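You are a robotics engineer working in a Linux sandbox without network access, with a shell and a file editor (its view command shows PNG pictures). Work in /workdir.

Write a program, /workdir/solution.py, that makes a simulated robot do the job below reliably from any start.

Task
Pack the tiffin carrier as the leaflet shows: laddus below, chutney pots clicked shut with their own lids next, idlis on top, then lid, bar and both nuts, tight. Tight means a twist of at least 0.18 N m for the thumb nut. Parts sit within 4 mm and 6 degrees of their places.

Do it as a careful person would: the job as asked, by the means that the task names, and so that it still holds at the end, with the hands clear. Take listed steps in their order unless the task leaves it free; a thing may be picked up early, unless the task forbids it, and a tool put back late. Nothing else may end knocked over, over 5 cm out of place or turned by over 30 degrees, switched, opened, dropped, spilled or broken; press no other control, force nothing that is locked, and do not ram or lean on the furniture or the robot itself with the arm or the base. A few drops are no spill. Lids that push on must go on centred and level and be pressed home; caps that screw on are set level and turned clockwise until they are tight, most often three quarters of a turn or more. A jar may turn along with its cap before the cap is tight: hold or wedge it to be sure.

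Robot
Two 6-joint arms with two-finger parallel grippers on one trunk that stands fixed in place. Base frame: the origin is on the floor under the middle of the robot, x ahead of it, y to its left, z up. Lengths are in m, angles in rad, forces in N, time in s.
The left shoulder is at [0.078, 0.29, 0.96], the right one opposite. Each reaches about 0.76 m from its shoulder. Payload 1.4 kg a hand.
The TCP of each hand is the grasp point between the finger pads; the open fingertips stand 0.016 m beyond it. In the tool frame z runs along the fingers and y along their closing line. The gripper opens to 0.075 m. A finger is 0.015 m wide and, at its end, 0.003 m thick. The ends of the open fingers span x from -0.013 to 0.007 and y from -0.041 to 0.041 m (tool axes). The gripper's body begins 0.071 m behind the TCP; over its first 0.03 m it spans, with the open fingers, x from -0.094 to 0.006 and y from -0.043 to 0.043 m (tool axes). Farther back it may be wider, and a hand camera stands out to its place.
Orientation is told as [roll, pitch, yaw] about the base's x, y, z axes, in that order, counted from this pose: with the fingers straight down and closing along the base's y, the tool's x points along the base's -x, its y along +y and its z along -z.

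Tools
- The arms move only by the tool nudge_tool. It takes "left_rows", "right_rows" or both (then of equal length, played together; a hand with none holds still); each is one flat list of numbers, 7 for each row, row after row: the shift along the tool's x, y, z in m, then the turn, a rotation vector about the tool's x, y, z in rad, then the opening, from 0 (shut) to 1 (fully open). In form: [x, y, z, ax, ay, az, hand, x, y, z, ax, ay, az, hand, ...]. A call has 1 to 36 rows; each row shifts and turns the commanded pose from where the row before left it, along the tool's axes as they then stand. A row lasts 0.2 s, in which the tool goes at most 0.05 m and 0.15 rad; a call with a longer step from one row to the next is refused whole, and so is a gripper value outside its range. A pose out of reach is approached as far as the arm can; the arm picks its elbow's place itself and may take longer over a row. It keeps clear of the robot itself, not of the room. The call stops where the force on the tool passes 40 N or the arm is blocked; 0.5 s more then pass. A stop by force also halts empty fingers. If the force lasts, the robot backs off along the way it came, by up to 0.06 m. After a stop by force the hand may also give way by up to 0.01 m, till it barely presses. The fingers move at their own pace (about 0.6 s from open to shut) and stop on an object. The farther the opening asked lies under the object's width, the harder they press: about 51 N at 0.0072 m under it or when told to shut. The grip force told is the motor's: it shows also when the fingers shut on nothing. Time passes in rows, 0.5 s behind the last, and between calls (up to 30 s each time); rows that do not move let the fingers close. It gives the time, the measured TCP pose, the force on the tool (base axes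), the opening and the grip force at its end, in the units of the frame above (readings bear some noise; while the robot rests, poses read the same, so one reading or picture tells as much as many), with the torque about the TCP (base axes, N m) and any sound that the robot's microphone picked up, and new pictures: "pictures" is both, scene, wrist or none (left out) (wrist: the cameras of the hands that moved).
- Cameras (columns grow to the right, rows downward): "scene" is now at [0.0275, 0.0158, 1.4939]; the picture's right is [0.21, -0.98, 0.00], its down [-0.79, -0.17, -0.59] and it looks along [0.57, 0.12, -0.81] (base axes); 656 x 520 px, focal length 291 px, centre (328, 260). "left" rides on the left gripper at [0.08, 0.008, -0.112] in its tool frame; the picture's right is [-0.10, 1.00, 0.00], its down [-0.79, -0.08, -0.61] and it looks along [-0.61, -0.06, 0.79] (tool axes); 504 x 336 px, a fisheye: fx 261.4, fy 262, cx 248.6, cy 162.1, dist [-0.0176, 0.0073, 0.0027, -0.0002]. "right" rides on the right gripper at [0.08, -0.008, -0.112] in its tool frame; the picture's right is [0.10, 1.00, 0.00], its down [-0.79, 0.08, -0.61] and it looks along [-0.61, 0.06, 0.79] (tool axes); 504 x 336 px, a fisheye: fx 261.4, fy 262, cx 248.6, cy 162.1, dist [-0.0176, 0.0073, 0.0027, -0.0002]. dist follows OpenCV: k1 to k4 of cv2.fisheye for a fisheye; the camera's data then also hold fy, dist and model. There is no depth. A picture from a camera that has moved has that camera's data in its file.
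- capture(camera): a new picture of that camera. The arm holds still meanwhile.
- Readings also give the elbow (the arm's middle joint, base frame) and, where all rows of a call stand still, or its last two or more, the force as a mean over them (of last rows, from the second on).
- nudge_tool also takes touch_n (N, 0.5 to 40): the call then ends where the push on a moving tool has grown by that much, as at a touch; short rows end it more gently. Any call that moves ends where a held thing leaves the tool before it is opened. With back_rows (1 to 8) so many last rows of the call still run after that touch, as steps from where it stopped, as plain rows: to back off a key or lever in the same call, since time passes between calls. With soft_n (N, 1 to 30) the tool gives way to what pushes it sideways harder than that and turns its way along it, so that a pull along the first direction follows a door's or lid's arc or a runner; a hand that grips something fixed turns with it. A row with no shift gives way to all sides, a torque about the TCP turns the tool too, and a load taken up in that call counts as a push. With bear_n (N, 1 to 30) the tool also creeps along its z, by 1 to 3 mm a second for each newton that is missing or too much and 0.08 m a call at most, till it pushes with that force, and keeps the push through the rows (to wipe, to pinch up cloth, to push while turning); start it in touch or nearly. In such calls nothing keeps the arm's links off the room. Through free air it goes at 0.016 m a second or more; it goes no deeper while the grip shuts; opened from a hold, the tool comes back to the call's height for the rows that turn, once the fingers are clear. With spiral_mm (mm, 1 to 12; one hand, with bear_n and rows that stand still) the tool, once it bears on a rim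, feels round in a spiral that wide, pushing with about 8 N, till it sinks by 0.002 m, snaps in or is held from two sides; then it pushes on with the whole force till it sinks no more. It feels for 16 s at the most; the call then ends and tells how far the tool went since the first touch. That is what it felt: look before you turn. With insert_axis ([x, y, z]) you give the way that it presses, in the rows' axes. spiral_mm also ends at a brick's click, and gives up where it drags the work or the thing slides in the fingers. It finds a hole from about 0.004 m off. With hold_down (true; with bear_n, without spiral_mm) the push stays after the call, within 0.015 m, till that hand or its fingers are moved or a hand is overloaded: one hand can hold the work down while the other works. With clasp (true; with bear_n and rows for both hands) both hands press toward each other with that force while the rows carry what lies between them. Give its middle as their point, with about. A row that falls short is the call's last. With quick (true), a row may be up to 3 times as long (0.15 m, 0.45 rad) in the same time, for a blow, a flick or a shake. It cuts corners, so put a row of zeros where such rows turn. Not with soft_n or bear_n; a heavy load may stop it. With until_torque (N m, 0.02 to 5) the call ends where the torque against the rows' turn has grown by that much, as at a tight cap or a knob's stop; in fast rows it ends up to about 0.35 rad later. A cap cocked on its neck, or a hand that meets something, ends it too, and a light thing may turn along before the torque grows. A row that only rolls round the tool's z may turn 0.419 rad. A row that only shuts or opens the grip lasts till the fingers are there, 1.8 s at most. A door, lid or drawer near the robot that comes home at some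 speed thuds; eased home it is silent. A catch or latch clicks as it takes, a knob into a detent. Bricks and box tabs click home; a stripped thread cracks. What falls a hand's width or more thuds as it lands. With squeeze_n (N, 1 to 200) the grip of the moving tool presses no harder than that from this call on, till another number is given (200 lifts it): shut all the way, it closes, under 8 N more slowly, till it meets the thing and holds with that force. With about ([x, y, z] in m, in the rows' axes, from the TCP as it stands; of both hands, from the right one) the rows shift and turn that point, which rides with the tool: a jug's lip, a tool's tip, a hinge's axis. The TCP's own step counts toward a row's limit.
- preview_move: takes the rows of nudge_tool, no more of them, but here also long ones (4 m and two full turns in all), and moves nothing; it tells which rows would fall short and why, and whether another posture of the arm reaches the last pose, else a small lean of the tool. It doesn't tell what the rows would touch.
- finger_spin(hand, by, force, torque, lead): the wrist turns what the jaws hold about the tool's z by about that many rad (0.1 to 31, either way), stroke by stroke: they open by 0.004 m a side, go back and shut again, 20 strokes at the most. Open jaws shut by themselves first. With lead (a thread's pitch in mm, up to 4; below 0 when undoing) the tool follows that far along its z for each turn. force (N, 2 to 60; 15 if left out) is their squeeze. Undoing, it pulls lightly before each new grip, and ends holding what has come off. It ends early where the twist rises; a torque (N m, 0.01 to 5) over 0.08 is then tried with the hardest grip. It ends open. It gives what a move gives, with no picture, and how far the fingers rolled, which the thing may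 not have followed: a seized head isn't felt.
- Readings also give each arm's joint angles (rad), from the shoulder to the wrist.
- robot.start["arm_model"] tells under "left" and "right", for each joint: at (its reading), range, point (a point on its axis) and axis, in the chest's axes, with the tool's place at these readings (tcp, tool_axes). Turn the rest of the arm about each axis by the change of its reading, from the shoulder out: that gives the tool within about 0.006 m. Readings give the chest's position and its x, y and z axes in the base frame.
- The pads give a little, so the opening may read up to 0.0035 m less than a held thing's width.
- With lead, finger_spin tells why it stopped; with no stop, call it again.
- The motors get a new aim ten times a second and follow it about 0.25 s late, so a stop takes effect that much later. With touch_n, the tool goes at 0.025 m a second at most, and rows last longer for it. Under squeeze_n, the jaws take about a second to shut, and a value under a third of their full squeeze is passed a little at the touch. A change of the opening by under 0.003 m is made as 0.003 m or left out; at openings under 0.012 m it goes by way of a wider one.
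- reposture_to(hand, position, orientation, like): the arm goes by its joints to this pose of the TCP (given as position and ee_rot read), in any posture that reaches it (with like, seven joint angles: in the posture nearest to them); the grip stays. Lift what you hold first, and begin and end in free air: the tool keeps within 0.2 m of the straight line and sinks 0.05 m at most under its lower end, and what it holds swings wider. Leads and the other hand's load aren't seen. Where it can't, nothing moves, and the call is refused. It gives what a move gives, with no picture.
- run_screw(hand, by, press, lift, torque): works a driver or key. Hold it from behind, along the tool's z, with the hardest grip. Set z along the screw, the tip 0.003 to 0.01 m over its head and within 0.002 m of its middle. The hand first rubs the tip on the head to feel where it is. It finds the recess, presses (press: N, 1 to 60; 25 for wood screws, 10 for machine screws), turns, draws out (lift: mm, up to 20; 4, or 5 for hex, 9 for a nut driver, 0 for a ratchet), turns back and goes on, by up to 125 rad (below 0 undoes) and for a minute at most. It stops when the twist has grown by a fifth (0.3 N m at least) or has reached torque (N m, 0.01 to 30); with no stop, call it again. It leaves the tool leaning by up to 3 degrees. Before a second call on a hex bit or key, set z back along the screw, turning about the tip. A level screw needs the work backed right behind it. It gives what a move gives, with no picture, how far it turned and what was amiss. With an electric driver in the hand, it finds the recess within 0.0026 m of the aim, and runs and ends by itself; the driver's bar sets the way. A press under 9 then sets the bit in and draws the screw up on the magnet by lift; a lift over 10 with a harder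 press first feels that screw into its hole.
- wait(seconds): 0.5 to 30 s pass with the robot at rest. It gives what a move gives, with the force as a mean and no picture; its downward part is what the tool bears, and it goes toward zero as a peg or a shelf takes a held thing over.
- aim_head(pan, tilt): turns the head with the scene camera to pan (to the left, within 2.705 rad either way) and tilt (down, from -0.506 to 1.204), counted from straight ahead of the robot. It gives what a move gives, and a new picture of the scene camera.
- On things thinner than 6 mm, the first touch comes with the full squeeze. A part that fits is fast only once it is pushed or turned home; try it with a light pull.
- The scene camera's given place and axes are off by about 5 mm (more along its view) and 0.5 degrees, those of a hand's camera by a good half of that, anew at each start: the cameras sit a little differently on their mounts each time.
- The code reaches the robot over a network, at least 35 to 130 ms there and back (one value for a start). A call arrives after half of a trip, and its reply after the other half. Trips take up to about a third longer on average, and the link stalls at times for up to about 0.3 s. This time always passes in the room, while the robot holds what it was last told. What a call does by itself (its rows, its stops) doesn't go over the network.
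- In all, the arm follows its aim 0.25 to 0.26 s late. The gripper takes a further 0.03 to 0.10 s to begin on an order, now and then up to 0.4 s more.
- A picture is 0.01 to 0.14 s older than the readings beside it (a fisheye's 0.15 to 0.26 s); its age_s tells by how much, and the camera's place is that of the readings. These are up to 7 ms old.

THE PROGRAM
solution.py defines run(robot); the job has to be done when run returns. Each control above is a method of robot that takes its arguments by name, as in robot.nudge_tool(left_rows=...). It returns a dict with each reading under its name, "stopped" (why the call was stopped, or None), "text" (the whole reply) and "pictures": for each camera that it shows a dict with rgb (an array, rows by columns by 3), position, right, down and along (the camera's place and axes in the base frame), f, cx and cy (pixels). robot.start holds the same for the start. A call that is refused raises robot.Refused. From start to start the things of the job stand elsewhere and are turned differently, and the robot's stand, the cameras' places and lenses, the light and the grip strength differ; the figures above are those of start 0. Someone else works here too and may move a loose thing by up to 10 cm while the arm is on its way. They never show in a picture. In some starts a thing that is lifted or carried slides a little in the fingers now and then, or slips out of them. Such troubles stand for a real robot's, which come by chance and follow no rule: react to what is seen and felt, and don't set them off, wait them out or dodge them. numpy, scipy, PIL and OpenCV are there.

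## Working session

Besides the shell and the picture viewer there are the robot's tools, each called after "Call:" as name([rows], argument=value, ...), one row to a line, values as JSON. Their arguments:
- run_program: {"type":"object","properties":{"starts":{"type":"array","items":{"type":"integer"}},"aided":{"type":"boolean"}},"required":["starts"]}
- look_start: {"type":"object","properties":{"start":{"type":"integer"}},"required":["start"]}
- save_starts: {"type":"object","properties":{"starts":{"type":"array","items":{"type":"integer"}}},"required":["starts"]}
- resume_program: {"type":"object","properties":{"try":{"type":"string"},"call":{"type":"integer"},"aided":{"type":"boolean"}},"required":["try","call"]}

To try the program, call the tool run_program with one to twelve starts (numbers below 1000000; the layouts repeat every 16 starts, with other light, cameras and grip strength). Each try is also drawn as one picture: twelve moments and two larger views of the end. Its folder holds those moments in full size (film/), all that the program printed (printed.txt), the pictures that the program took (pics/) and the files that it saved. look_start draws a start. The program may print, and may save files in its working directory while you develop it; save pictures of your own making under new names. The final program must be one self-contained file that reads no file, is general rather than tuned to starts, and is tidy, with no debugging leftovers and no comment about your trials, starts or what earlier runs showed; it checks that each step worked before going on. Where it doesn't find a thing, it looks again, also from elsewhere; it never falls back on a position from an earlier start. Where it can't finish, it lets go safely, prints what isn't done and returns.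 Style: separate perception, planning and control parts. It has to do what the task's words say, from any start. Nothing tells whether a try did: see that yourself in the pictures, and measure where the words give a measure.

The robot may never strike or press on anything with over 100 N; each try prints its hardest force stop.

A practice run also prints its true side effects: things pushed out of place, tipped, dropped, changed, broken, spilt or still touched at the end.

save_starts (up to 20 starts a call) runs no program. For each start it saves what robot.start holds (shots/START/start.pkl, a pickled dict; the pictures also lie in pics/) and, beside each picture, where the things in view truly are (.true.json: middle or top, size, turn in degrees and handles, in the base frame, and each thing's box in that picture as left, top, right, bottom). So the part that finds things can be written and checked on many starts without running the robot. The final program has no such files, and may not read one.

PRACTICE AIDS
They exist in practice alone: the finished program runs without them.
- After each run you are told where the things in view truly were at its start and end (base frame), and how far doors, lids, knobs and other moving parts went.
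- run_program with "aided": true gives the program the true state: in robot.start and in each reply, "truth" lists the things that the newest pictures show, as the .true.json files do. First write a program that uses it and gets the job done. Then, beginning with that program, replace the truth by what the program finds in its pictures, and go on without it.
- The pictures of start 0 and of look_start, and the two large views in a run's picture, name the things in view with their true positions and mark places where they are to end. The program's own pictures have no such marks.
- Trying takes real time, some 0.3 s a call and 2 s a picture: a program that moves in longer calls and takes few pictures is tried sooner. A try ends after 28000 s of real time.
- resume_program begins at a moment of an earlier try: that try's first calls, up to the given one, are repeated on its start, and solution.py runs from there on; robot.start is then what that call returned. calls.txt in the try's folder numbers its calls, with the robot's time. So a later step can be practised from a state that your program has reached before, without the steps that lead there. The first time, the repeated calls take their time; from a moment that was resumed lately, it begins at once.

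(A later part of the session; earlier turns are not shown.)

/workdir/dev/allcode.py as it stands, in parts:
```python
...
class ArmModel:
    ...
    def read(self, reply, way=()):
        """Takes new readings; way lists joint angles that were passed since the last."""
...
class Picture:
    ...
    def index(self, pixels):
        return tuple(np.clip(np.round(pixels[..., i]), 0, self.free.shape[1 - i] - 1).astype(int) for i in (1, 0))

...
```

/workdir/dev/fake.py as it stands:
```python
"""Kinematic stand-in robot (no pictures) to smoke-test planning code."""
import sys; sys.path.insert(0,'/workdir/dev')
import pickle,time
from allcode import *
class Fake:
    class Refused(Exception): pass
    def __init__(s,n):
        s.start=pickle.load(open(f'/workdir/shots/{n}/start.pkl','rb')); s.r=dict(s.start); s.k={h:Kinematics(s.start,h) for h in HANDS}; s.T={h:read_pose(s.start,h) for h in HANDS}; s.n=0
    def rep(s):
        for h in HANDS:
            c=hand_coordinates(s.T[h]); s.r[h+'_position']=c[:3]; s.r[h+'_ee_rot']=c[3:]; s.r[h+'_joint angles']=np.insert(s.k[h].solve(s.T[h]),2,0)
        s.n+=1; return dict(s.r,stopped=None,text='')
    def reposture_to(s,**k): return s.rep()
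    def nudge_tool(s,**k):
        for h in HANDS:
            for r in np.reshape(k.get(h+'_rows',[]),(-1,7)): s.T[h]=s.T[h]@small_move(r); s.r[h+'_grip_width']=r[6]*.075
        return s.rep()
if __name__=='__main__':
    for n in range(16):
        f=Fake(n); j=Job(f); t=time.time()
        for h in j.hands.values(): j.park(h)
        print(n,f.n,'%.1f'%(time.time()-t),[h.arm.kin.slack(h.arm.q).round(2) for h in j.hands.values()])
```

```bash
cd /workdir; cat dev/harness.py dev/pair0.py dev/strokes.py
```

```text
"""Dev only: logs calls, snapshots the world at each picture, checkpoints the job for resume_program."""
import pickle, time, glob, os, traceback, builtins
import allcode
from allcode import *
np.set_printoptions(precision=1, suppress=True, linewidth=220)
STD = ('clock', 'left_', 'right_', 'chest', 'head pan', 'stops so', 'left joints allow', 'right joints allow', 'taken')
class Proxy:
    def __init__(s, robot): s._r = robot; s.start = robot.start; s.Refused = robot.Refused; s.n = 0; s.clock = robot.start['clock']; s.log = open('calls.pkl', 'wb'); s.truth = {}; s.seen = []; s.job = None
    def __reduce__(s): return (str, ('robot',))
    def __getattr__(s, name):
        def call(**kw):
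            r = getattr(s._r, name)(**kw); s.n += 1; s.clock = r.get('clock', s.clock)
            if r.get('truth'): s.truth = s.seen = r['truth']
            ex = [l for l in r['text'].split('\n') if not l.startswith(STD)]
            if ex or r.get('stopped'): say('   >>', name, r.get('stopped'), ex)
            pickle.dump((s.n, name, kw, r), s.log); s.log.flush()
            return r
        return call
R = None; VERBOSE = dict(move=True, look=True)
def say(*a): print('[%d]' % R.n, *a, file=LOG, flush=True)
def tell(*a): say(*a); print('[%d]' % R.n, *a)
def mm(v): return np.round(np.asarray(v) * 1e3, 1)
def instrument():
    snaps = open('snaps.pkl', 'wb'); moves = open('moves.pkl', 'wb')
    develop, observe = World.develop, World.observe
    def develop2(w, cam, shot):
        pickle.dump((R.n, cam, None, w), snaps); snaps.flush(); return develop(w, cam, shot)
    def observe2(w, p, tries=1):
        c0 = w.camera(p); before = {t: t.pose for t in w.things}; observe(w, p, tries); d = move_of(inverse(c0) @ w.camera(p))
        def one(t):
            g = gap(before[t], t.pose)
            return '%s%s%.0f%s' % (t.part.name[:3] + ('C' if isinstance(t.part, Cap) else ''), {'seen': ':', 'missed': '!'}[t.sight], t.share * 100, '(%.1f,%.1f)' % (g[0] * 1e3, np.degrees(g[1])) if g[0] > .0007 or t.holder else '')
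        if VERBOSE['look']: say('look', p.camera[0], 'cam %.1fmm %.2fdeg' % (np.linalg.norm(d[:3]) * 1e3, np.degrees(np.linalg.norm(d[3:]))), ' '.join(one(t) for t in w.things if t.sight != 'unseen'))
    World.develop, World.observe = develop2, observe2
    fj, pulse, settle = Hand.follow_joints, Hand.pulse, Hand.settle
    def fj2(h, way, free=True):
        q0, st = h.arm.q, h.friction.state.copy(); fj(h, way, free); k = h.arm.kin; e = h.arm.q - way[-1]; T = k.tool(way[-1]); A = k.tool(h.arm.q)
        pickle.dump((R.n, 'follow', h.name, way, h.arm.q, st, h.friction.state.copy(), str(h.held)), moves); moves.flush()
        if VERBOSE['move']: say('  move', h.name[0], len(way), mm(h.at[:3, 3]).round(), 'err', mm(A[:3, 3] - T[:3, 3]), '%.1fdeg' % np.degrees(gap(A, T)[1]), 'dq', mm(e).round(), 'bend %.2f' % (h.arm.q[2] + k.zero[2] + np.pi / 2), 'F', h.reply[h.name + '_ft_force'], 'w', mm(h.width))
    def pulse2(h, step):
        q0, st = h.arm.q, h.friction.stick.copy(); pulse(h, step)
        pickle.dump((R.n, 'pulse', h.name, q0, step, h.arm.q, st, h.friction.state.copy(), str(h.held)), moves); moves.flush()
        if VERBOSE['move']: say('     pulse', mm(step), 'got', mm(h.arm.q - q0))
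    def settle2(h, goal, tol, point=np.zeros(3), tries=12):
        n = R.n; e0 = tol.error(h.at, goal, point) * tol.limits; ok = settle(h, goal, tol, point, tries)
        say('  settle', ok, R.n - n, 'pulses', mm(e0), '->', mm(tol.error(h.at, goal, point) * tol.limits)); return ok
    allcode.print = lambda *a: (say if str(a[0]).startswith('twist') else tell)(*a)
    spin = Hand.spin
    def spin2(h, angle, point, push=0.0, **kw):
        T0 = h.at
        try: spin(h, angle, point, push, **kw)
        finally: say('  spin %.2f of %.2f' % (hand_coordinates(h.at)[5] - hand_coordinates(T0)[5], angle), 'err', mm(apply(h.at, point) - apply(T0, point)), 'twist %.2f' % h.twist(point), 'w', mm(h.width), ['%.1f' % ((t.pose[2, 3] - .74) * 1e3) for t in h.world.all(Nut) if t.packed])
    Hand.spin = spin2
    press = Hand.press
    def press2(h, force, point):
        a = apply(h.at, point); r = press(h, force, point); say('  press', force, h.clicked, 'moved', mm(apply(h.at, point) - a), h.reply[h.name + '_ft_force']); return r
    Hand.press = press2
    leave, approve, locate, dip = Handler.leave, Handler.approve, Handler.locate, Handler.dip_through
    def dip2(j, hand, goal, height, *a):
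        dip(j, hand, goal, height, *a); d = (j.world.where(hand.held) - j.goal.above(height))[:3, 3]; y = hand_coordinates(hand.at)[5]
        say('  DIP', hand.held, mm([d @ heading(y), d @ heading(y + np.pi / 2), d[2]]), 'frame', j.frame.sight, '%.2f' % j.frame.share)
    Handler.dip_through = dip2
    def leave2(j, hand, goal, *a):
        say('  LEAVE', hand.held, mm(move_of(inverse(goal.pose) @ j.world.where(hand.held)))); leave(j, hand, goal, *a)
    def approve2(j, thing, goal):
        say('  APPROVE', thing, mm(move_of(inverse(goal.pose) @ thing.pose)), '%.2f' % thing.share); approve(j, thing, goal)
    def locate2(j, hand, thing):
        say('  LOCATE', thing); locate(j, hand, thing)
    Handler.leave, Handler.approve, Handler.locate = leave2, approve2, locate2
    Hand.follow_joints, Hand.pulse, Hand.settle = fj2, pulse2, settle2
def checkpoint(job, tag):
    pickle.dump((R.n, R.clock, tag, job), open('ck_%04d.pkl' % R.n, 'wb')); say('CHECKPOINT', str(tag)[:30])
def restore(robot):
    for f in sorted(glob.glob('/workdir/runs/*/ck_*.pkl'), reverse=True):
        try: n, clock, tag, job = pickle.load(open(f, 'rb'))
        except Exception: continue
        if abs(clock - robot.start['clock']) < 0.25 and all(np.abs(a.q - np.array(robot.start[h + '_joint angles'])[JOINT_SLOTS]).max() < 0.004 for h, a in job.world.arms.items()):
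            job.robot = robot
            for h in job.hands.values(): h.robot = robot; h.__dict__.setdefault('rounding', np.eye(4))
            robot.n = n; print('restored', f, tag); return job, tag
    raise SystemExit('no checkpoint')
def main(robot, name):
    global R, LOG
    LOG = open('log.txt', 'w'); pickle.dump(robot.start, open('start.pkl', 'wb'))
    R = Proxy(robot); instrument(); t = time.time()
    import trial
    try:
        job, tag = restore(R) if robot.start['clock'] > 0 else (Packer(R), None)
        getattr(trial, name)(job, tag)
    except Exception: traceback.print_exc(file=LOG); LOG.flush(); print(traceback.format_exc()[-500:])
    print('calls', R.n, 'clock', R.clock, 'real %.0f' % (time.time() - t), 'cpu %.0f' % time.process_time())
exec(open('/workdir/dev/strokes.py').read().split("def one")[0])
import copy
def hull(arm,q,op):
    h=hand_spheres(op); h=np.vstack([h[:-11:5],h[-11:]]); L=arm.link_spheres(q)[:,6:]; L[:,-3:,3]+=.018
    return np.float32(np.concatenate([carried(arm.tool(q),h),L],-2))
def G(a,b):
    out=np.zeros((len(a),len(b))); B=b.reshape(-1,4)
    for i,x in enumerate(a):
        D=np.sqrt(np.abs((x[:,:3]**2).sum(1)[:,None]+(B[:,:3]**2).sum(1)-2*x[:,:3]@B[:,:3].T))-x[:,3:]; out[i]=(D.min(0)-B[:,3]).reshape(len(b),-1).min(1)
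    return out
def one(s):
    j=stacked(s); w,P=j.world,j.planner; F=j.frame.pose; out='%2d %s '%(s,(F[:2,3]*1e3).round())
    for side,nut in zip((1,-1),w.all(Nut)): w.put(nut,F@pose(p=[side*ROD_X,0,.167]),np.zeros(6),j.frame)
    nuts=dict(zip(HANDS,sorted(w.all(Nut),key=lambda n:-n.pose[1,3]))); C={}
    for h in HANDS:
        H,f=map(np.array,zip(*P.holds_round(h,nuts[h],NUT_OPENING))); H,f=H[:,::2],f[:,::2]; q=w.arms[h].solve(nuts[h].pose@H[f]); st=copy.copy(w.arms[h]); st.errors=0*st.errors
        C[h]=(H,f,[hull(a,q,NUT_OPENING) for a in (w.arms[h],st)])
    g=np.minimum(*[G(C['left'][2][k],C['right'][2][k]) for k in (0,1)]); fl,fr=C['left'][1],C['right'][1]
    M=np.full((fl.size,fr.size),-1.); M[np.ix_(fl.ravel(),fr.ravel())]=g; M=M.reshape(fl.shape+fr.shape); tl=[.25,.35,.15,.5,.6,.7,.8]
    for n in (7,11):
      for name,size in (('R',(1,1,1,n)),('L',(1,n,1,1)),('both',(1,n,1,n))):
        m=ndimage.minimum_filter(M,size,mode='constant',cval=-1); i=np.unravel_index(m.argmax(),m.shape)
        out+='| %s %.0f (%.2f,%.1f %.2f,%.1f)'%(name,m.max()*1e3,tl[i[0]],i[1]*.1-1.7,tl[i[2]],i[3]*.1-1.7)
    return out
if __name__=='__main__':
    for l in multiprocessing.Pool(2).imap(one,range(16)): print(l)
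exec(open('/workdir/dev/synth.py').read().split("if __name__")[0])
def stacked(s, dx=0, back=-0.018):
    j=synth(s, back); w=j.world
    first=min(t.pose[0,3] for t in j.trays.values())-TRAY_HALF_X
    j.table_edge=lambda y: first-.035+dx
    F=j.work_spot(); j.frame.pose=F; sp=np.zeros(6)
    for t,z in zip(w.all(Tin)+w.all(Lid)+w.all(Bar),(9,54,99,144,150.5)): w.put(t,F@pose(p=EZ*z/1e3),sp,j.frame)
    for t in w.all((Laddu,Idli,Pot,Cap)): w.remove(t)
    return j
def one(s):
    j=stacked(s); w,P=j.world,j.planner; F=j.frame.pose; out='%2d %s r %.3f '%(s,(F[:2,3]*1e3).round(),np.linalg.norm(F[:2,3]-w.arms['right'].kin.shoulder[:2]))
    for side in (1,-1):
        rod=Goal(j.frame,pose(p=[side*ROD_X,0,ROD_TOP-NUT_SLIDE]),NUT_SLIDE+.017); things=[n for n in w.all(Nut) if not n.packed]
        e,nut,hold=P.best_hold('right',things,[rod]); nut.holder='right'; nut.pose=inverse(hold); g=P.best_goal('right',nut,[rod]); T=g.pose@hold
        o=unit(rod.pose[:3,3]*[1,1,0]-F[:3,3]*[1,1,0])@-unit(T[:3,0]*[1,1,0])
        out+='| e %.1f tilt %.1f out %.2f sl %.2f %.2f '%(e*1e3,hand_coordinates(T)[4],o,w.arms['right'].slack(T),w.arms['right'].slack(g.above(g.lift)@hold))
        w.put(nut,rod.pose,np.zeros(6),j.frame)
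        for h in HANDS: out+=h[0]+str([int(f.sum()*.5) for _,f in P.holds_round(h,nut,NUT_OPENING)]).replace(' ','')
    return out
if __name__=='__main__':
    for l in multiprocessing.Pool(2).imap(one,range(16)): print(l)
```

```bash
cd /workdir; grep -h ">>" runs/024_start*/log.txt | sed -E 's/^\[[0-9]+\]//; s/[-0-9.]+/N/g' | sort | uniq -c | sort -rn | cut -c1-330 | head -20; ls runs | tail -12; cat dev/synth.py | head -40
```

```text
     91     >> nudge_tool None ['right hand out of reach, approached as far as the arm can: row N (row N: the arm would meet the other arm; short by N m and N rad)']
     34     >> nudge_tool None ['right hand out of reach, approached as far as the arm can: row N (row N: joint N at its end (N is at the shoulder); short by N m and N rad)']
     16     >> nudge_tool None ['heard: snap']
     12     >> nudge_tool stopped in row N (right hand): the torque grew by the amount asked; the commanded pose is now the measured one ['stopped in row N (right hand): the torque grew by the amount asked; the commanded pose is now the measured one']
      9     >> nudge_tool None ['left hand out of reach, approached as far as the arm can: row N (row N: the arm would meet the other arm; short by N m and N rad)']
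      5     >> nudge_tool stopped in row N (left hand): the torque grew by the amount asked; the commanded pose is now the measured one ['stopped in row N (left hand): the torque grew by the amount asked; the commanded pose is now the measured one']
      3     >> nudge_tool None ['left hand out of reach, approached as far as the arm can: row N (row N: joint N at its end (N is at the shoulder); short by N m and N rad)']
      3     >> nudge_tool None ["right hand out of reach, approached as far as the arm can: row N (row N: the arm would meet the robot's body; short by N m and N rad)"]
      1     >> nudge_tool stopped in row N (right hand): the held thing left the tool; the commanded pose is now the measured one ['stopped in row N (right hand): the held thing left the tool; the commanded pose is now the measured one']
      1     >> nudge_tool stopped in row N (right hand): the force on the tool passed its limit at N N (the readings are from after the stop); the commanded pose is now the measured one ['stopped in row N (right hand): the force on the tool passed its limit at N N (the readings are from after the stop); the commanded pose is now
      1     >> nudge_tool stopped in row N (right hand): the arm was blocked (forearm on something outside); the commanded pose is now the measured one ['the right forearm leant on something, up to N N', 'stopped in row N (right hand): the arm was blocked (forearm on something outside); the commanded pose is now the measured one
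      1     >> nudge_tool stopped in row N (left hand): the held thing left the tool; the commanded pose is now the measured one ['stopped in row N (left hand): the held thing left the tool; the commanded pose is now the measured one']
      1     >> nudge_tool None ['the right forearm leant on something, up to N N']
      1     >> nudge_tool None ['right hand out of reach, approached as far as the arm can: row N (row N: the arm would meet the other arm; short by N m and N rad)', 'the left forearm leant on something, up to N N']
      1     >> nudge_tool None ["right hand out of reach, approached as far as the arm can: row N (row N: the arm would meet the robot's body; short by N m and N rad)", 'the right forearm leant on something, up to N N']
024_start10
024_start11
024_start12
024_start13
024_start14
024_start15
024_start16
024_start22
025_start0
025_start1
026_start0
026_start1
exec(open('/workdir/dev/lib.py').read())
import json
from fake import Fake
def synth(s,back=-0.018):
    f=Fake(s); j=Packer(f); w=j.world; T={}
    for a in w.arms.values(): a.errors[6]=back; a.errors[10]=-.02; a.errors[3]=-.02; a.errors[1]=.01
    for fn in glob.glob(f'/workdir/shots/{s}/pics/*.true.json'):
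        for t in json.load(open(fn))['things']: T[(t['name'],tuple(t['centre']))]=t
    o=lambda n:sorted([(*t['centre'][:2],np.radians(t['yaw'])) for t in T.values() if t['name']==n])
    z=TABLE_Z+TRAY_FLOOR; sp=np.zeros(6)
    four=o('divided tin')+o('pot tin')+o('tiffin lid'); c=np.mean(four,0); d=np.array(four[1])-four[0]
    j.trays={'left':w.add(Tray(),flat_pose(c[0],c[1],TABLE_Z,np.arctan2(d[1],d[0])),sp)}
    pots=np.array(o('chutney pot')); yaw=pots[0,2]+np.pi/2; c=pots.mean(0)[:2]-.036*heading(yaw)[:2]; R=flat_pose(*c,TABLE_Z,yaw); j.trays['right']=w.add(Tray(),R,sp)
    j.frame=w.add(Frame(),flat_pose(*o('tiffin frame')[0][:2],TABLE_Z,o('tiffin frame')[0][2]),sp); j.frame.packed=True
    for k,(x,y,a) in enumerate(four): w.add(Tin() if k<3 else Lid(),flat_pose(x,y,z,a),sp)
    at=lambda x,y,dz=0,a=0:R@flat_pose(x,y,TRAY_FLOOR+dz,a)
    for y in (.108,.036,-.036,-.108): w.add(Laddu(),at(-.108,y,.002),sp); w.add(Idli(),at(-.036,y),sp)
    for p,y in ((Pot('green'),.108),(Cap('red'),.036),(Cap('green'),-.036),(Pot('red'),-.108)): w.add(p,at(.036,y),sp)
    w.add(Bar(),at(.108,.048,0,np.pi/2),sp); w.add(Nut(),at(.122,-.063),sp); w.add(Nut(),at(.104,-.119),sp)
    j.planner.unknown_top=TABLE_Z
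    for h in HANDS: w.arms[h].q=w.arms[h].solve(hand_pose(PARKED[h]))
    return j
if __name__=='__main__':
    ims=[]
    for s in range(16):
        j=synth(s); w=j.world; st=j.robot.start; p=w.develop('scene',st['pictures']['scene']); p.free[:]=1
        x=np.arange(.75,.1,-.002); y=np.arange(.7,-.6,-.002)[::1]; P=grid(x,y,[TABLE_Z]).reshape(len(x),len(y),3)
        px=np.float32(p.pixel(apply(inverse(p.stated),P))); im=cv2.remap(np.ascontiguousarray(st['pictures']['scene']['rgb'][...,::-1]),px[...,0],px[...,1],cv2.INTER_LINEAR)
        uv=lambda q:(int((.7-q[1])/.002),int((.75-q[0])/.002))
        for t in j.trays.values(): cv2.polylines(im,[np.array([uv(apply(t.pose,[a*.16,b*.155,0])) for a,b in ((1,1),(1,-1),(-1,-1),(-1,1))])],True,(0,255,0))
        for sy in (.3,-.3): cv2.circle(im,uv((.06,sy)),int(.42/.002),(0,255,255))
        cv2.putText(im,str(s),(5,30),0,1,(0,0,255),2); ims.append(cv2.resize(im,None,fx=.58,fy=.58,interpolation=cv2.INTER_AREA))
    tile(ims,4)
```

```bash
cd /workdir; for s in runs/024_start*; do echo $s; awk '/STEP 26/{f=1} f' $s/log.txt | grep -E "STEP|twist|>>|TRUE|GAVE|hand" | cut -c1-150 | awk '/twist/{printf "%s(%s) ", $3, $5; next} {print ""; print}' | cut -c1-700 | head -14; done 2>&1 | head -120
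```

```text
runs/024_start10

[816] STEP 26 tightening the right nut

[832]    >> nudge_tool None ['right hand out of reach, approached as far as the arm can: row 25 (row 25: the arm would meet the other arm; short by 0.
0.15(1.779) 0.23(1.759) 0.30(1.745) 0.40(1.728) 0.52(1.715) 0.55(1.701) 0.35(1.656) 0.43(1.633) 0.46(1.616) 0.49(1.589) 0.55(1.570) 0.54(1.549) 0.60(1.525) 
[916] TRUE frame [313.  30.] -39.0| tin(0,0,z9,y0) tin(1,1,z54,y0) tin(0,0,z99,y0) lid(1,1,z144,y0) laddu(-20,-20,z12,t7) idli(-22,-23,z105) laddu(-22

[916] STEP 27 tightening the left nut

[935]    >> nudge_tool None ['right hand out of reach, approached as far as the arm can: row 7 (row 7: the arm would meet the other arm; short by 0.00

[937]    >> nudge_tool None ['right hand out of reach, approached as far as the arm can: row 1 (row 1: the arm would meet the other arm; short by 0.04

[939]    >> nudge_tool None ['right hand out of reach, approached as far as the arm can: row 1 (row 1: the arm would meet the other arm; short by 0.01
runs/024_start11

[900] STEP 26 tightening the right nut

[917]    >> nudge_tool None ['right hand out of reach, approached as far as the arm can: row 21 (row 21: the arm would meet the other arm; short by 0.

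[935]    >> nudge_tool None ['right hand out of reach, approached as far as the arm can: row 15 (row 15: joint 4 at its end (1 is at the shoulder); sh

[943]    >> nudge_tool None ['right hand out of reach, approached as far as the arm can: row 1 (row 1: joint 4 at its end (1 is at the shoulder); shor

[945]    >> nudge_tool None ['right hand out of reach, approached as far as the arm can: row 21 (row 21: the arm would meet the other arm; short by 0.

[947]    >> nudge_tool None ['right hand out of reach, approached as far as the arm can: row 1 (row 1: the arm would meet the other arm; short by 0.02

[949]    >> nudge_tool None ['right hand out of reach, approached as far as the arm can: row 1 (row 1: the arm would meet the other arm; short by 0.03
runs/024_start12

[970] STEP 26 tightening the right nut

[985]    >> nudge_tool None ['right hand out of reach, approached as far as the arm can: row 18 (row 18: the arm would meet the other arm; short by 0.

[1003]    >> nudge_tool None ['right hand out of reach, approached as far as the arm can: row 12 (row 12: joint 4 at its end (1 is at the shoulder); s

[1011]    >> nudge_tool None ['right hand out of reach, approached as far as the arm can: row 1 (row 1: joint 4 at its end (1 is at the shoulder); sho

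[1013]    >> nudge_tool None ['right hand out of reach, approached as far as the arm can: row 25 (row 25: the arm would meet the other arm; short by 0

[1041]    >> nudge_tool None ['right hand out of reach, approached as far as the arm can: row 29 (row 29: the arm would meet the other arm; short by 0

[1043]    >> nudge_tool stopped in row 3 (right hand): the force on the tool passed its limit at 40 N (the readings are from after the stop); the comm
runs/024_start13

[815] STEP 26 tightening the right nut

[828]    >> nudge_tool None ['right hand out of reach, approached as far as the arm can: row 24 (row 24: the arm would meet the other arm; short by 0.

[846]    >> nudge_tool None ['right hand out of reach, approached as far as the arm can: row 13 (row 13: joint 4 at its end (1 is at the shoulder); sh

[854]    >> nudge_tool None ['right hand out of reach, approached as far as the arm can: row 1 (row 1: joint 4 at its end (1 is at the shoulder); shor

[856]    >> nudge_tool None ['right hand out of reach, approached as far as the arm can: row 22 (row 22: the arm would meet the other arm; short by 0.

[884]    >> nudge_tool None ['right hand out of reach, approached as far as the arm can: row 21 (row 21: the arm would meet the other arm; short by 0.

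[902]    >> nudge_tool None ['right hand out of reach, approached as far as the arm can: row 18 (row 18: joint 4 at its end (1 is at the shoulder); sh
runs/024_start14

[762] STEP 26 tightening the right nut

[783]    >> nudge_tool None ['right hand out of reach, approached as far as the arm can: row 1 (row 1: the arm would meet the other arm; short by 0.00

[785]    >> nudge_tool None ['right hand out of reach, approached as far as the arm can: row 1 (row 1: the arm would meet the other arm; short by 0.00

[788]    >> nudge_tool None ['right hand out of reach, approached as far as the arm can: row 1 (row 1: the arm would meet the other arm; short by 0.00

[790]    >> nudge_tool None ['right hand out of reach, approached as far as the arm can: row 1 (row 1: the arm would meet the other arm; short by 0.00
0.15(1.981) 
[791]    >> nudge_tool None ['right hand out of reach, approached as far as the arm can: row 1 (row 1: the arm would meet the other arm; short by 0.00
0.15(1.981) 0.12(1.979) 0.10(1.979) 0.24(1.976) 0.24(1.971) 0.28(1.965) 0.25(1.963) 0.34(1.945) 0.31(1.939) 0.20(1.936) 0.22(1.934) 0.21(1.932) 0.22(1.931) 0.18(1.928) 0.15(1.929) 0.21(1.927) 0.14(1.927) 0.18(1.927) 0.20(1.927) 0.16(1.927) 0.14(1.927) 0.16(1.926) 0.17(1.926) 0.18(1.926) 0.20(1.924) 0.31(1.916) 0.33(1.891) 0.28(1.883) 0.30(1.870) 0.30(1.855) 0.27(1.850) 0.24(1.847) 0.33(1.836) 0.38(1.809) 0.37(1.781) 0.36(1.762) 0.33(1.729) 0.35(1.704) 0.25(1.698) 0.35(1.683) 0.31(1.674) 0.32(1.656) 0.35(1.632) 0.38(1.612) 0.36(1.591) 0.32(1.583) 0.26(1.580) 0.22(1.577) 0.23(1.576) 0.38(1.564) 0.33(1.560) 
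[842]    >> nudge_tool None ['right hand out of reach, approached as far as the arm can: row 1 (row 1: the arm would meet the other arm; short by 0.00
runs/024_start15

[956] STEP 26 tightening the right nut

[973]    >> nudge_tool None ['right hand out of reach, approached as far as the arm can: row 1 (row 1: the arm would meet the other arm; short by 0.00

[975]    >> nudge_tool None ['right hand out of reach, approached as far as the arm can: row 3 (row 3: the arm would meet the other arm; short by 0.02

[976]    >> nudge_tool None ['right hand out of reach, approached as far as the arm can: row 1 (row 1: joint 4 at its end (1 is at the shoulder); shor

[977]    >> nudge_tool None ['right hand out of reach, approached as far as the arm can: row 1 (row 1: the arm would meet the other arm; short by 0.01
0.41(1.841) 0.46(1.829) 0.49(1.806) 0.53(1.780) 
[1077] TRUE frame [321. 103.] -35.0| tin(0,1,z99,y-1) tin(0,1,z54,y0) tin(0,1,z9,y0) lid(1,1,z144,y0) laddu(-18,24,z11,t10) idli(25,-22,z105) laddu(-1

[1077] STEP 27 tightening the left nut
runs/024_start16

[885] STEP 26 tightening the right nut
0.11(0.10) 0.39(1.441) 0.40(1.416) 0.35(1.401) 0.36(1.367) 0.37(1.339) 0.39(1.309) 0.45(1.292) 0.42(1.270) 0.40(1.247) 0.38(1.219) 0.46(1.196) 0.43(1.176) 0.43(1.145) 0.41(1.126) 0.46(1.101) 0.42(1.075) 0.47(1.050) 0.48(1.026) 0.47(1.002) 0.46(0.979) 0.45(0.959) 0.49(0.928) 0.49(0.908) 0.50(0.881) 0.55(0.858) 
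[934] TRUE frame [411. 108.] -37.0| tin(1,-1,z9,y-1) tin(1,-1,z54,y0) tin(-0,-1,z99,y0) lid(-1,-1,z144,y0) laddu(26,18,z12,t9) idli(22,22,z105) laddu(

[934] STEP 27 tightening the left nut
-0.03(-0.03) -0.60(-0.60) 0.24(0.116) 0.40(0.100) 0.41(0.074) 0.44(0.051) 
[962] TRUE frame [411. 108.] -37.0| tin(1,-1,z9,y-1) tin(1,-1,z54,y0) tin(-0,-1,z99,y0) lid(-1,-1,z144,y0) laddu(26,18,z12,t9) idli(23,21,z105) laddu(

[962] STEP 28 tightening the right nut
0.76(0.77) 0.74(0.75) 0.53(1.462) 0.60(1.442) 
[986] TRUE frame [411. 108.] -37.0| tin(1,-1,z9,y-1) tin(1,-1,z54,y0) tin(-0,-1,z99,y0) lid(-1,-1,z144,y0) laddu(26,19,z12,t9) idli(22,21,z105) laddu(
runs/024_start22

[1071] STEP 26 tightening the right nut
0.26(1.354) 0.26(1.331) 0.26(1.306) 0.27(1.284) 0.28(1.258) 0.30(1.233) 0.24(1.205) 0.25(1.182) 0.25(1.156) 0.28(1.129) 0.27(1.108) 0.29(1.080) 0.24(1.056) 0.30(1.028) 0.28(1.008) 0.30(0.982) 0.28(0.957) 0.31(0.932) 0.28(0.911) 0.29(0.886) 0.27(0.860) 0.26(0.835) 0.26(0.810) 0.27(0.788) 0.32(0.758) 0.30(0.737) 0.29(0.712) 0.31(0.686) 0.33(0.664) 0.32(0.637) 0.35(0.610) 0.32(0.587) 0.35(0.556) 0.31(0.537) 0.38(0.513) 0.34(0.486) 0.37(0.464) 0.41(0.438) 0.34(0.410) 0.36(0.390) 0.38(0.364) 0.36(0.340) 0.38(0.315) 0.38(0.292) 0.37(0.268) 0.37(0.247) 0.39(0.225) 0.40(0.196) 0.42(0.175) 0.37(0.148) 0.46(0.123) 
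[1149] TRUE frame [415. -72.] 123.0| tin(-1,-1,z9,y0) tin(-1,-1,z54,y0) tin(0,-1,z99,y0) lid(-1,-1,z144,y0) laddu(19,19,z11,t11) idli(23,22,z105) ladd

[1149] STEP 27 tightening the left nut
0.35(0.34) 0.74(0.75) 0.30(-0.122) 0.54(-0.127) 
[1175] TRUE frame [415. -71.] 123.0| tin(-1,-0,z9,y0) tin(-1,-1,z54,y0) tin(-1,-1,z99,y0) lid(-1,-1,z144,y0) laddu(18,19,z11,t10) idli(23,22,z105) lad

[1175] STEP 28 tightening the right nut
-0.65(-0.65) 1.02(1.03) 0.22(1.369) 0.44(1.356) 0.44(1.331) 0.46(1.309) 0.47(1.286) 
[1206] TRUE frame [415. -71.] 123.0| tin(-1,-0,z9,y0) tin(-1,-1,z54,y0) tin(-1,-1,z99,y0) lid(-1,-1,z144,y0) laddu(18,19,z11,t10) idli(23,22,z105) lad
```

```bash
cd /workdir; export OMP_NUM_THREADS=1 OPENBLAS_NUM_THREADS=1; cat > dev/pair1.py <<'E'
src=open('/workdir/dev/pair0.py').read()
a,b=src.split("    for n in (7,11):")[0],src[src.index("    return out\nif __name__"):]
exec(a+'''    order=np.argsort(tl)
    for name,size,ax in (('R',(1,1,1,9),2),('L',(1,9,1,1),0)):
        m=ndimage.minimum_filter(M,size,mode='constant',cval=-1); m=np.moveaxis(m,ax,0).reshape(7,-1).max(1)[order]
        out+='| %s %s'%(name,' '.join('%3.0f'%max(v*1e3,-9) for v in m))
    m=ndimage.minimum_filter(M,(1,9,1,9),mode='constant',cval=-1); out+='| B '+' '.join('%3.0f'%max(m[i,:,i].max()*1e3,-9) for i in order)
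'''+b)
E
time python3 dev/pair1.py; for s in 10 15 16 22; do awk '/STEP 26/{f=1} f' runs/024_start$s/log.txt | grep -E "STEP|^\[[0-9]+\] twist" | awk '/twist/{if($4!=l)printf "idle %s ", $4; l=$4; next} {printf "| "}'; echo; done; for s in runs/024_start*; do awk '/STEP 26/{exit} /out of reach/{print FILENAME, $0}' $s/log.txt | cut -c1-220; done
```

```text
 0 [412. 100.] | R  -9  -9  -9  -9  73  79  85| L  48  44  48  61  70  80  90| B  -9  -9  -9  -9  44  59  74
 1 [270.  64.] | R  67  66  66  68  73  81  90| L  45  51  58  71  79  85  91| B  -3  -7   3  29  45  57  69
 2 [375. -20.] | R  73  74  72  77  83  89  95| L  53  53  61  74  83  93 102| B  -9  -9   9  35  51  66  82
 3 [356. -60.] | R  73  73  74  77  83  89  93| L  53  53  61  74  83  93 101| B  -9  -9   8  36  52  68  82
 4 [369. -35.] | R  73  74  73  76  84  89  94| L  53  53  61  74  83  94 102| B  -9  -9   8  37  52  67  82
 5 [370. -60.] | R  74  74  72  77  83  89  94| L  54  54  61  74  83  93 102| B  -9  -9   9  35  51  66  82
 6 [419. -60.] | R  73  72  73  77  83  88  94| L  -9  57  61  74  84  93 101| B  -9  -7  10  36  52  67  82
 7 [370.  28.] | R  -9  73  73  76  83  88  92| L  51  50  58  71  80  91 100| B  -9  -9   9  36  51  66  80
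 8 [385. -21.] | R  73  73  72  77  82  88  94| L  54  54  61  74  84  93 101| B  -9  -9   9  35  52  66  82
 9 [311.  69.] | R  -9  72  73  76  83  87  92| L  43  48  59  70  79  91  98| B  -9  -9   7  32  45  61  76
10 [327.  25.] | R  73  73  72  76  83  89  94| L  47  51  61  74  83  93 102| B  -9  -9   7  34  51  66  82
11 [323.  69.] | R  -9  73  73  77  82  87  93| L  45  48  58  72  80  90  99| B  -9  -9   7  34  49  64  80
12 [366.  52.] | R  -9  -9  72  76  83  86  92| L  51  50  58  71  81  91 100| B  -9  -9   9  36  51  65  80
13 [318. 118.] | R  -9  -9  -9  75  81  86  88| L  41  43  53  66  76  85  93| B  -9  -9  -9  32  46  61  73
14 [307.  -7.] | R  74  74  72  77  83  89  94| L  45  50  61  74  83  93 101| B  -9  -9   7  31  47  64  82
15 [299.  98.] | R  -9  -9  73  75  83  87  93| L  42  49  56  68  77  86  96| B  -9  -9   6  31  45  58  73
| idle 0.27 | 
| idle 0.19 | idle 0.15 | idle 0.18 
| idle 0.25 | idle 0.14 | idle 0.25 
| idle 0.14 | idle 0.16 | 
real	0m14.311s
user	0m26.097s
sys	0m0.373s
```

```bash
cd /workdir; export OMP_NUM_THREADS=1 OPENBLAS_NUM_THREADS=1; cat dev/slides.py dev/potrel.py; time python3 dev/slides.py 024 2>&1 | cut -c1-170 | head -60
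```

```text
from lib import *
import os
NM={'green pot':'chutney pot','red pot':'chutney pot','green pot lid':'pot lid','red pot lid':'pot lid','lid':'tiffin lid','bar':'carrying bar','nut':'thumb nut','frame':'tiffin frame'}
def one(run):
    d=rundir(run); out=[]; cnt=0
    try:
        C={n:r['truth'] for n,_,_,r in stream(d+'/calls.pkl') if r.get('pictures') and r.get('truth')}; last=None
        for n,cam,_,w in stream(d+'/snaps.pkl'):
            held=[t for t in w.things if t.holder==cam]
            if not held or n not in C: last=None; continue
            t=held[0]; c=apply(w.where(t),EZ*t.part.height/2)
            tr=[x for x in C[n] if NM.get(t.part.name,t.part.name).split()[-1] in x['name'] and np.linalg.norm(np.array(x['centre'])-c)<.03]
            if not tr: continue
            tr=min(tr,key=lambda x:np.linalg.norm(np.array(x['centre'])-c)); T=w.arms[cam].tool(); loc=apply(inverse(T),tr['centre']); cnt+=1
            if last and last[0]==t.slot.start:
                dl=loc-last[1]
                if abs((T[:3,:3]@dl)[2])>.0028 or np.linalg.norm(dl)>.003 and gap(T,last[4])[0]<.06: out.append('%s %d-%d %s tool%s world%s tilt %s>%s hand %.2f z%.0f'%(run,last[3],n,t,(dl*1e3).round(1),(about(2,-hand_coordinates(T)[5])@T[:3,:3]@dl*1e3).round(1),last[2],tr['tilt'],hand_coordinates(T)[4],(c[2]-.74)*1e3))
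            last=(t.slot.start,loc,tr["tilt"],n,T)
    except Exception as e: out.append('%s %r'%(run,e))
    return '\n'.join(out)
if __name__=='__main__':
    for l in multiprocessing.Pool(2).imap(one,[os.path.basename(d) for d in sorted(glob.glob('/workdir/runs/0[12][0-9]*'))]):
        if l: print(l)
from lib import *
import os
def one(run):
    d=rundir(run); log=open(d+'/log.txt').read().split('\n'); out=[]
    step=lambda k:int([l for l in log if 'STEP %d '%k in l][0].split(']')[0][1:])
    try: a,b=step(11),step(13)
    except IndexError: return ''
    C={n:r for n,_,_,r in stream(d+'/calls.pkl') if a<n<=b and r.get('pictures')}
    for n,cam,_,w in stream(d+'/snaps.pkl'):
        if n not in C: continue
        pot=[t for t in w.all(Pot) if t.holder]
        if not pot: continue
        pot=pot[0]; tin=w.all(PotTin)[0]
        if np.hypot(*(w.where(pot)-tin.pose)[:2,3])>.06: continue
        tr=C[n]['truth']; near=lambda name,p:min([x for x in tr if x['name']==name],key=lambda x:np.linalg.norm(np.array(x['centre'])-p),default=None)
        def err():
            p=apply(w.where(pot),EZ*POT_H/2); tp=near('chutney pot',p); tt=near('pot tin',p)
            if not(tp and tt): return '?'
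            y=hand_coordinates(w.arms['right'].tool())[5]; R=about(2,-y)
            return '%s%s'%((R@(p-tp['centre'])*1e3).round(1),(R@(apply(tin.pose,EZ*TIN_H/2)-tt['centre'])*1e3).round(1))
        e0=err(); p=w.develop(cam,C[n]['pictures'][cam]); w.observe(p,2)
        out.append('%s %d z%.0f tilt %.2f %s %s -> %s sh %.2f'%(run[4:],n,(w.where(pot)[2,3]-.74)*1e3,hand_coordinates(w.arms['right'].tool())[4],pot.part.colour[0],e0,err(),pot.share))
    return '\n'.join(out)
if __name__=='__main__':
    for l in multiprocessing.Pool(2).imap(one,[os.path.basename(d) for d in sorted(glob.glob('/workdir/runs/024*'))]): print(l.replace('  ',' '))
016_start0 150-152 laddu tool[1.1 1.1 3.8] world[ 0.8 -0.1 -4. ] tilt 0>3 hand -0.45 z103
016_start0 152-154 laddu tool[ 3.6 -3.5 -0.6] world[-3.9 -3.2 -0. ] tilt 3>2 hand -0.43 z58
016_start0 174-176 laddu tool[-1.   1.4  4.1] world[ 1.8  0.8 -4. ] tilt 0>1 hand -0.20 z91
016_start0 193-195 laddu tool[-0.5 -2.5  3.4] world[ 1.2 -2.4 -3.2] tilt 2>1 hand -0.21 z95
016_start11 132-135 laddu tool[-8.6 -2.9 11.6] world[12.  -5.8 -6.2] tilt 0>3 hand -0.41 z95
016_start11 135-137 laddu tool[ 3.4 -1.3 -0.2] world[-3.4 -1.2 -0.8] tilt 3>2 hand -0.41 z39
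016_start6 296-298 red pot tool[ 3.3  2.  -0.9] world[-3.3  2.  -1.1] tilt 1>0 hand -0.60 z78
017_start2 126-128 laddu tool[ 3.1  0.4 -1.3] world[-3.3  0.5  0.6] tilt 2>1 hand -0.21 z40
017_start5 144-146 laddu tool[1.3 2.6 5.9] world[ 1.6  3.1 -5.6] tilt 2>1 hand -0.50 z90
017_start7 85-87 divided tin tool[ 0.9 -2.9 -0.2] world[-0.9 -2.9  0.1] tilt 1>1 hand -0.09 z168
022_start2 472-474 lid tool[-1.8 -3.8  0.3] world[ 1.7 -3.8  0.3] tilt 0>0 hand -0.30 z190
022_start2 474-478 lid tool[0.9 3.  0.2] world[-0.8  2.9 -0.5] tilt 0>1 hand -0.28 z181
022_start4 554-562 idli tool[ -5.5 -20.5  -2.2] world[  5.5 -20.2   4.2] tilt 3>9 hand -0.01 z52
022_start4 582-584 idli tool[ 0.  -2.  -3.1] world[ 0.  -1.5  3.4] tilt 1>8 hand 0.01 z127
022_start7 142-145 laddu tool[-2.4  1.9  0.3] world[2.2 1.9 1.1] tilt 0>0 hand -0.50 z37
022_start8 565-567 idli tool[-2.8  2.4 -1.2] world[2.7 2.5 1.3] tilt 0>3 hand -0.06 z170
023_start0 121-124 laddu tool[ 1.2  3.  -0.7] world[-1.2  3.1 -0.3] tilt 6>6 hand -0.49 z39
023_start0 342-344 red pot tool[-1.6 -2.6  5.3] world[ 4.5 -2.8 -2.9] tilt 0>2 hand -0.71 z126
023_start0 358-362 red pot tool[ 5.5  3.3 -0.1] world[-4.2  3.2 -3.7] tilt 3>4 hand -0.69 z53
023_start0 594-596 idli tool[ 1.  -2.3 -1.8] world[-1.9 -2.3  0.8] tilt 1>1 hand -0.69 z124
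023_start6 206-209 laddu tool[-3.3  5.   5.5] world[ 3.8  5.4 -4.7] tilt 2>1 hand -0.11 z83
023_start6 376-378 divided tin tool[ 0.8 -1.1  6.1] world[ 1.6 -1.2 -6. ] tilt 1>2 hand -0.39 z186
023_start6 585-589 nut tool[-4.2  0.5 -0.1] world[3.2 0.5 2.8] tilt 0>1 hand -0.72 z181
023_start6 589-593 nut tool[ 4.4 -0.5 -0.7] world[-4.1 -0.5 -1.9] tilt 1>5 hand -0.59 z194
023_start6 593-598 nut tool[-3.6  1.   1.2] world[3.6 0.8 1.4] tilt 5>5 hand -0.72 z189
023_start6 598-602 nut tool[ 3.6 -0.3 -1.7] world[-3.9 -0.3 -1. ] tilt 5>0 hand -0.69 z193
023_start6 602-605 nut tool[-3.9  0.8  1.4] world[3.8 0.6 1.8] tilt 0>10 hand -0.81 z188
023_start6 605-609 nut tool[ 3.9 -0.4 -0.3] world[-3.2 -0.4 -2.2] tilt 10>1 hand -0.69 z193
023_start6 609-614 nut tool[-3.2  0.5  0.4] world[2.6 0.4 2. ] tilt 1>10 hand -0.81 z189
023_start6 614-618 nut tool[ 4.  -1.8 -0.8] world[-3.7 -1.7 -1.9] tilt 10>1 hand -0.69 z194
023_start6 751-754 nut tool[-3.  -0.4 -0.1] world[ 2.2 -0.4  2.1] tilt 2>8 hand -0.70 z190
023_start6 754-758 nut tool[3.6 0.9 0.6] world[-2.7  0.9 -2.5] tilt 8>1 hand -0.60 z193
023_start6 758-763 nut tool[-4.4  0.7 -0.9] world[2.8 0.8 3.4] tilt 1>8 hand -0.70 z190
023_start6 763-767 nut tool[ 5.2 -2.   1.2] world[-3.6 -2.  -3.9] tilt 8>1 hand -0.60 z193
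023_start6 767-770 nut tool[-2.1 -0.6 -2.2] world[ 0.3 -0.4  3. ] tilt 1>1 hand -0.67 z183
024_start12 508-511 idli tool[-2.3 -2.2 -0.1] world[ 2.3 -2.2  0.1] tilt 0>0 hand 0.00 z133
024_start16 434-437 idli tool[-2.4  2.4  0.2] world[2.2 2.4 0.9] tilt 1>1 hand -0.31 z134
024_start22 179-182 laddu tool[-1.9 -2.9 -0.1] world[ 1.9 -2.9  0.2] tilt 1>1 hand -0.21 z38
024_start22 283-288 red pot tool[-4.8  0.1 -3.1] world[2.5 0.4 5.2] tilt 2>42 hand -0.57 z88
024_start22 318-321 red pot tool[ 3.2  2.1 -1. ] world[-3.3  2.1 -0.8] tilt 1>2 hand -0.54 z81
024_start22 346-348 red pot tool[-2.4 -1.8  1.5] world[ 2.9 -1.8 -0.1] tilt 5>1 hand -0.51 z21
real	0m6.988s
user	0m6.989s
sys	0m3.216s
```

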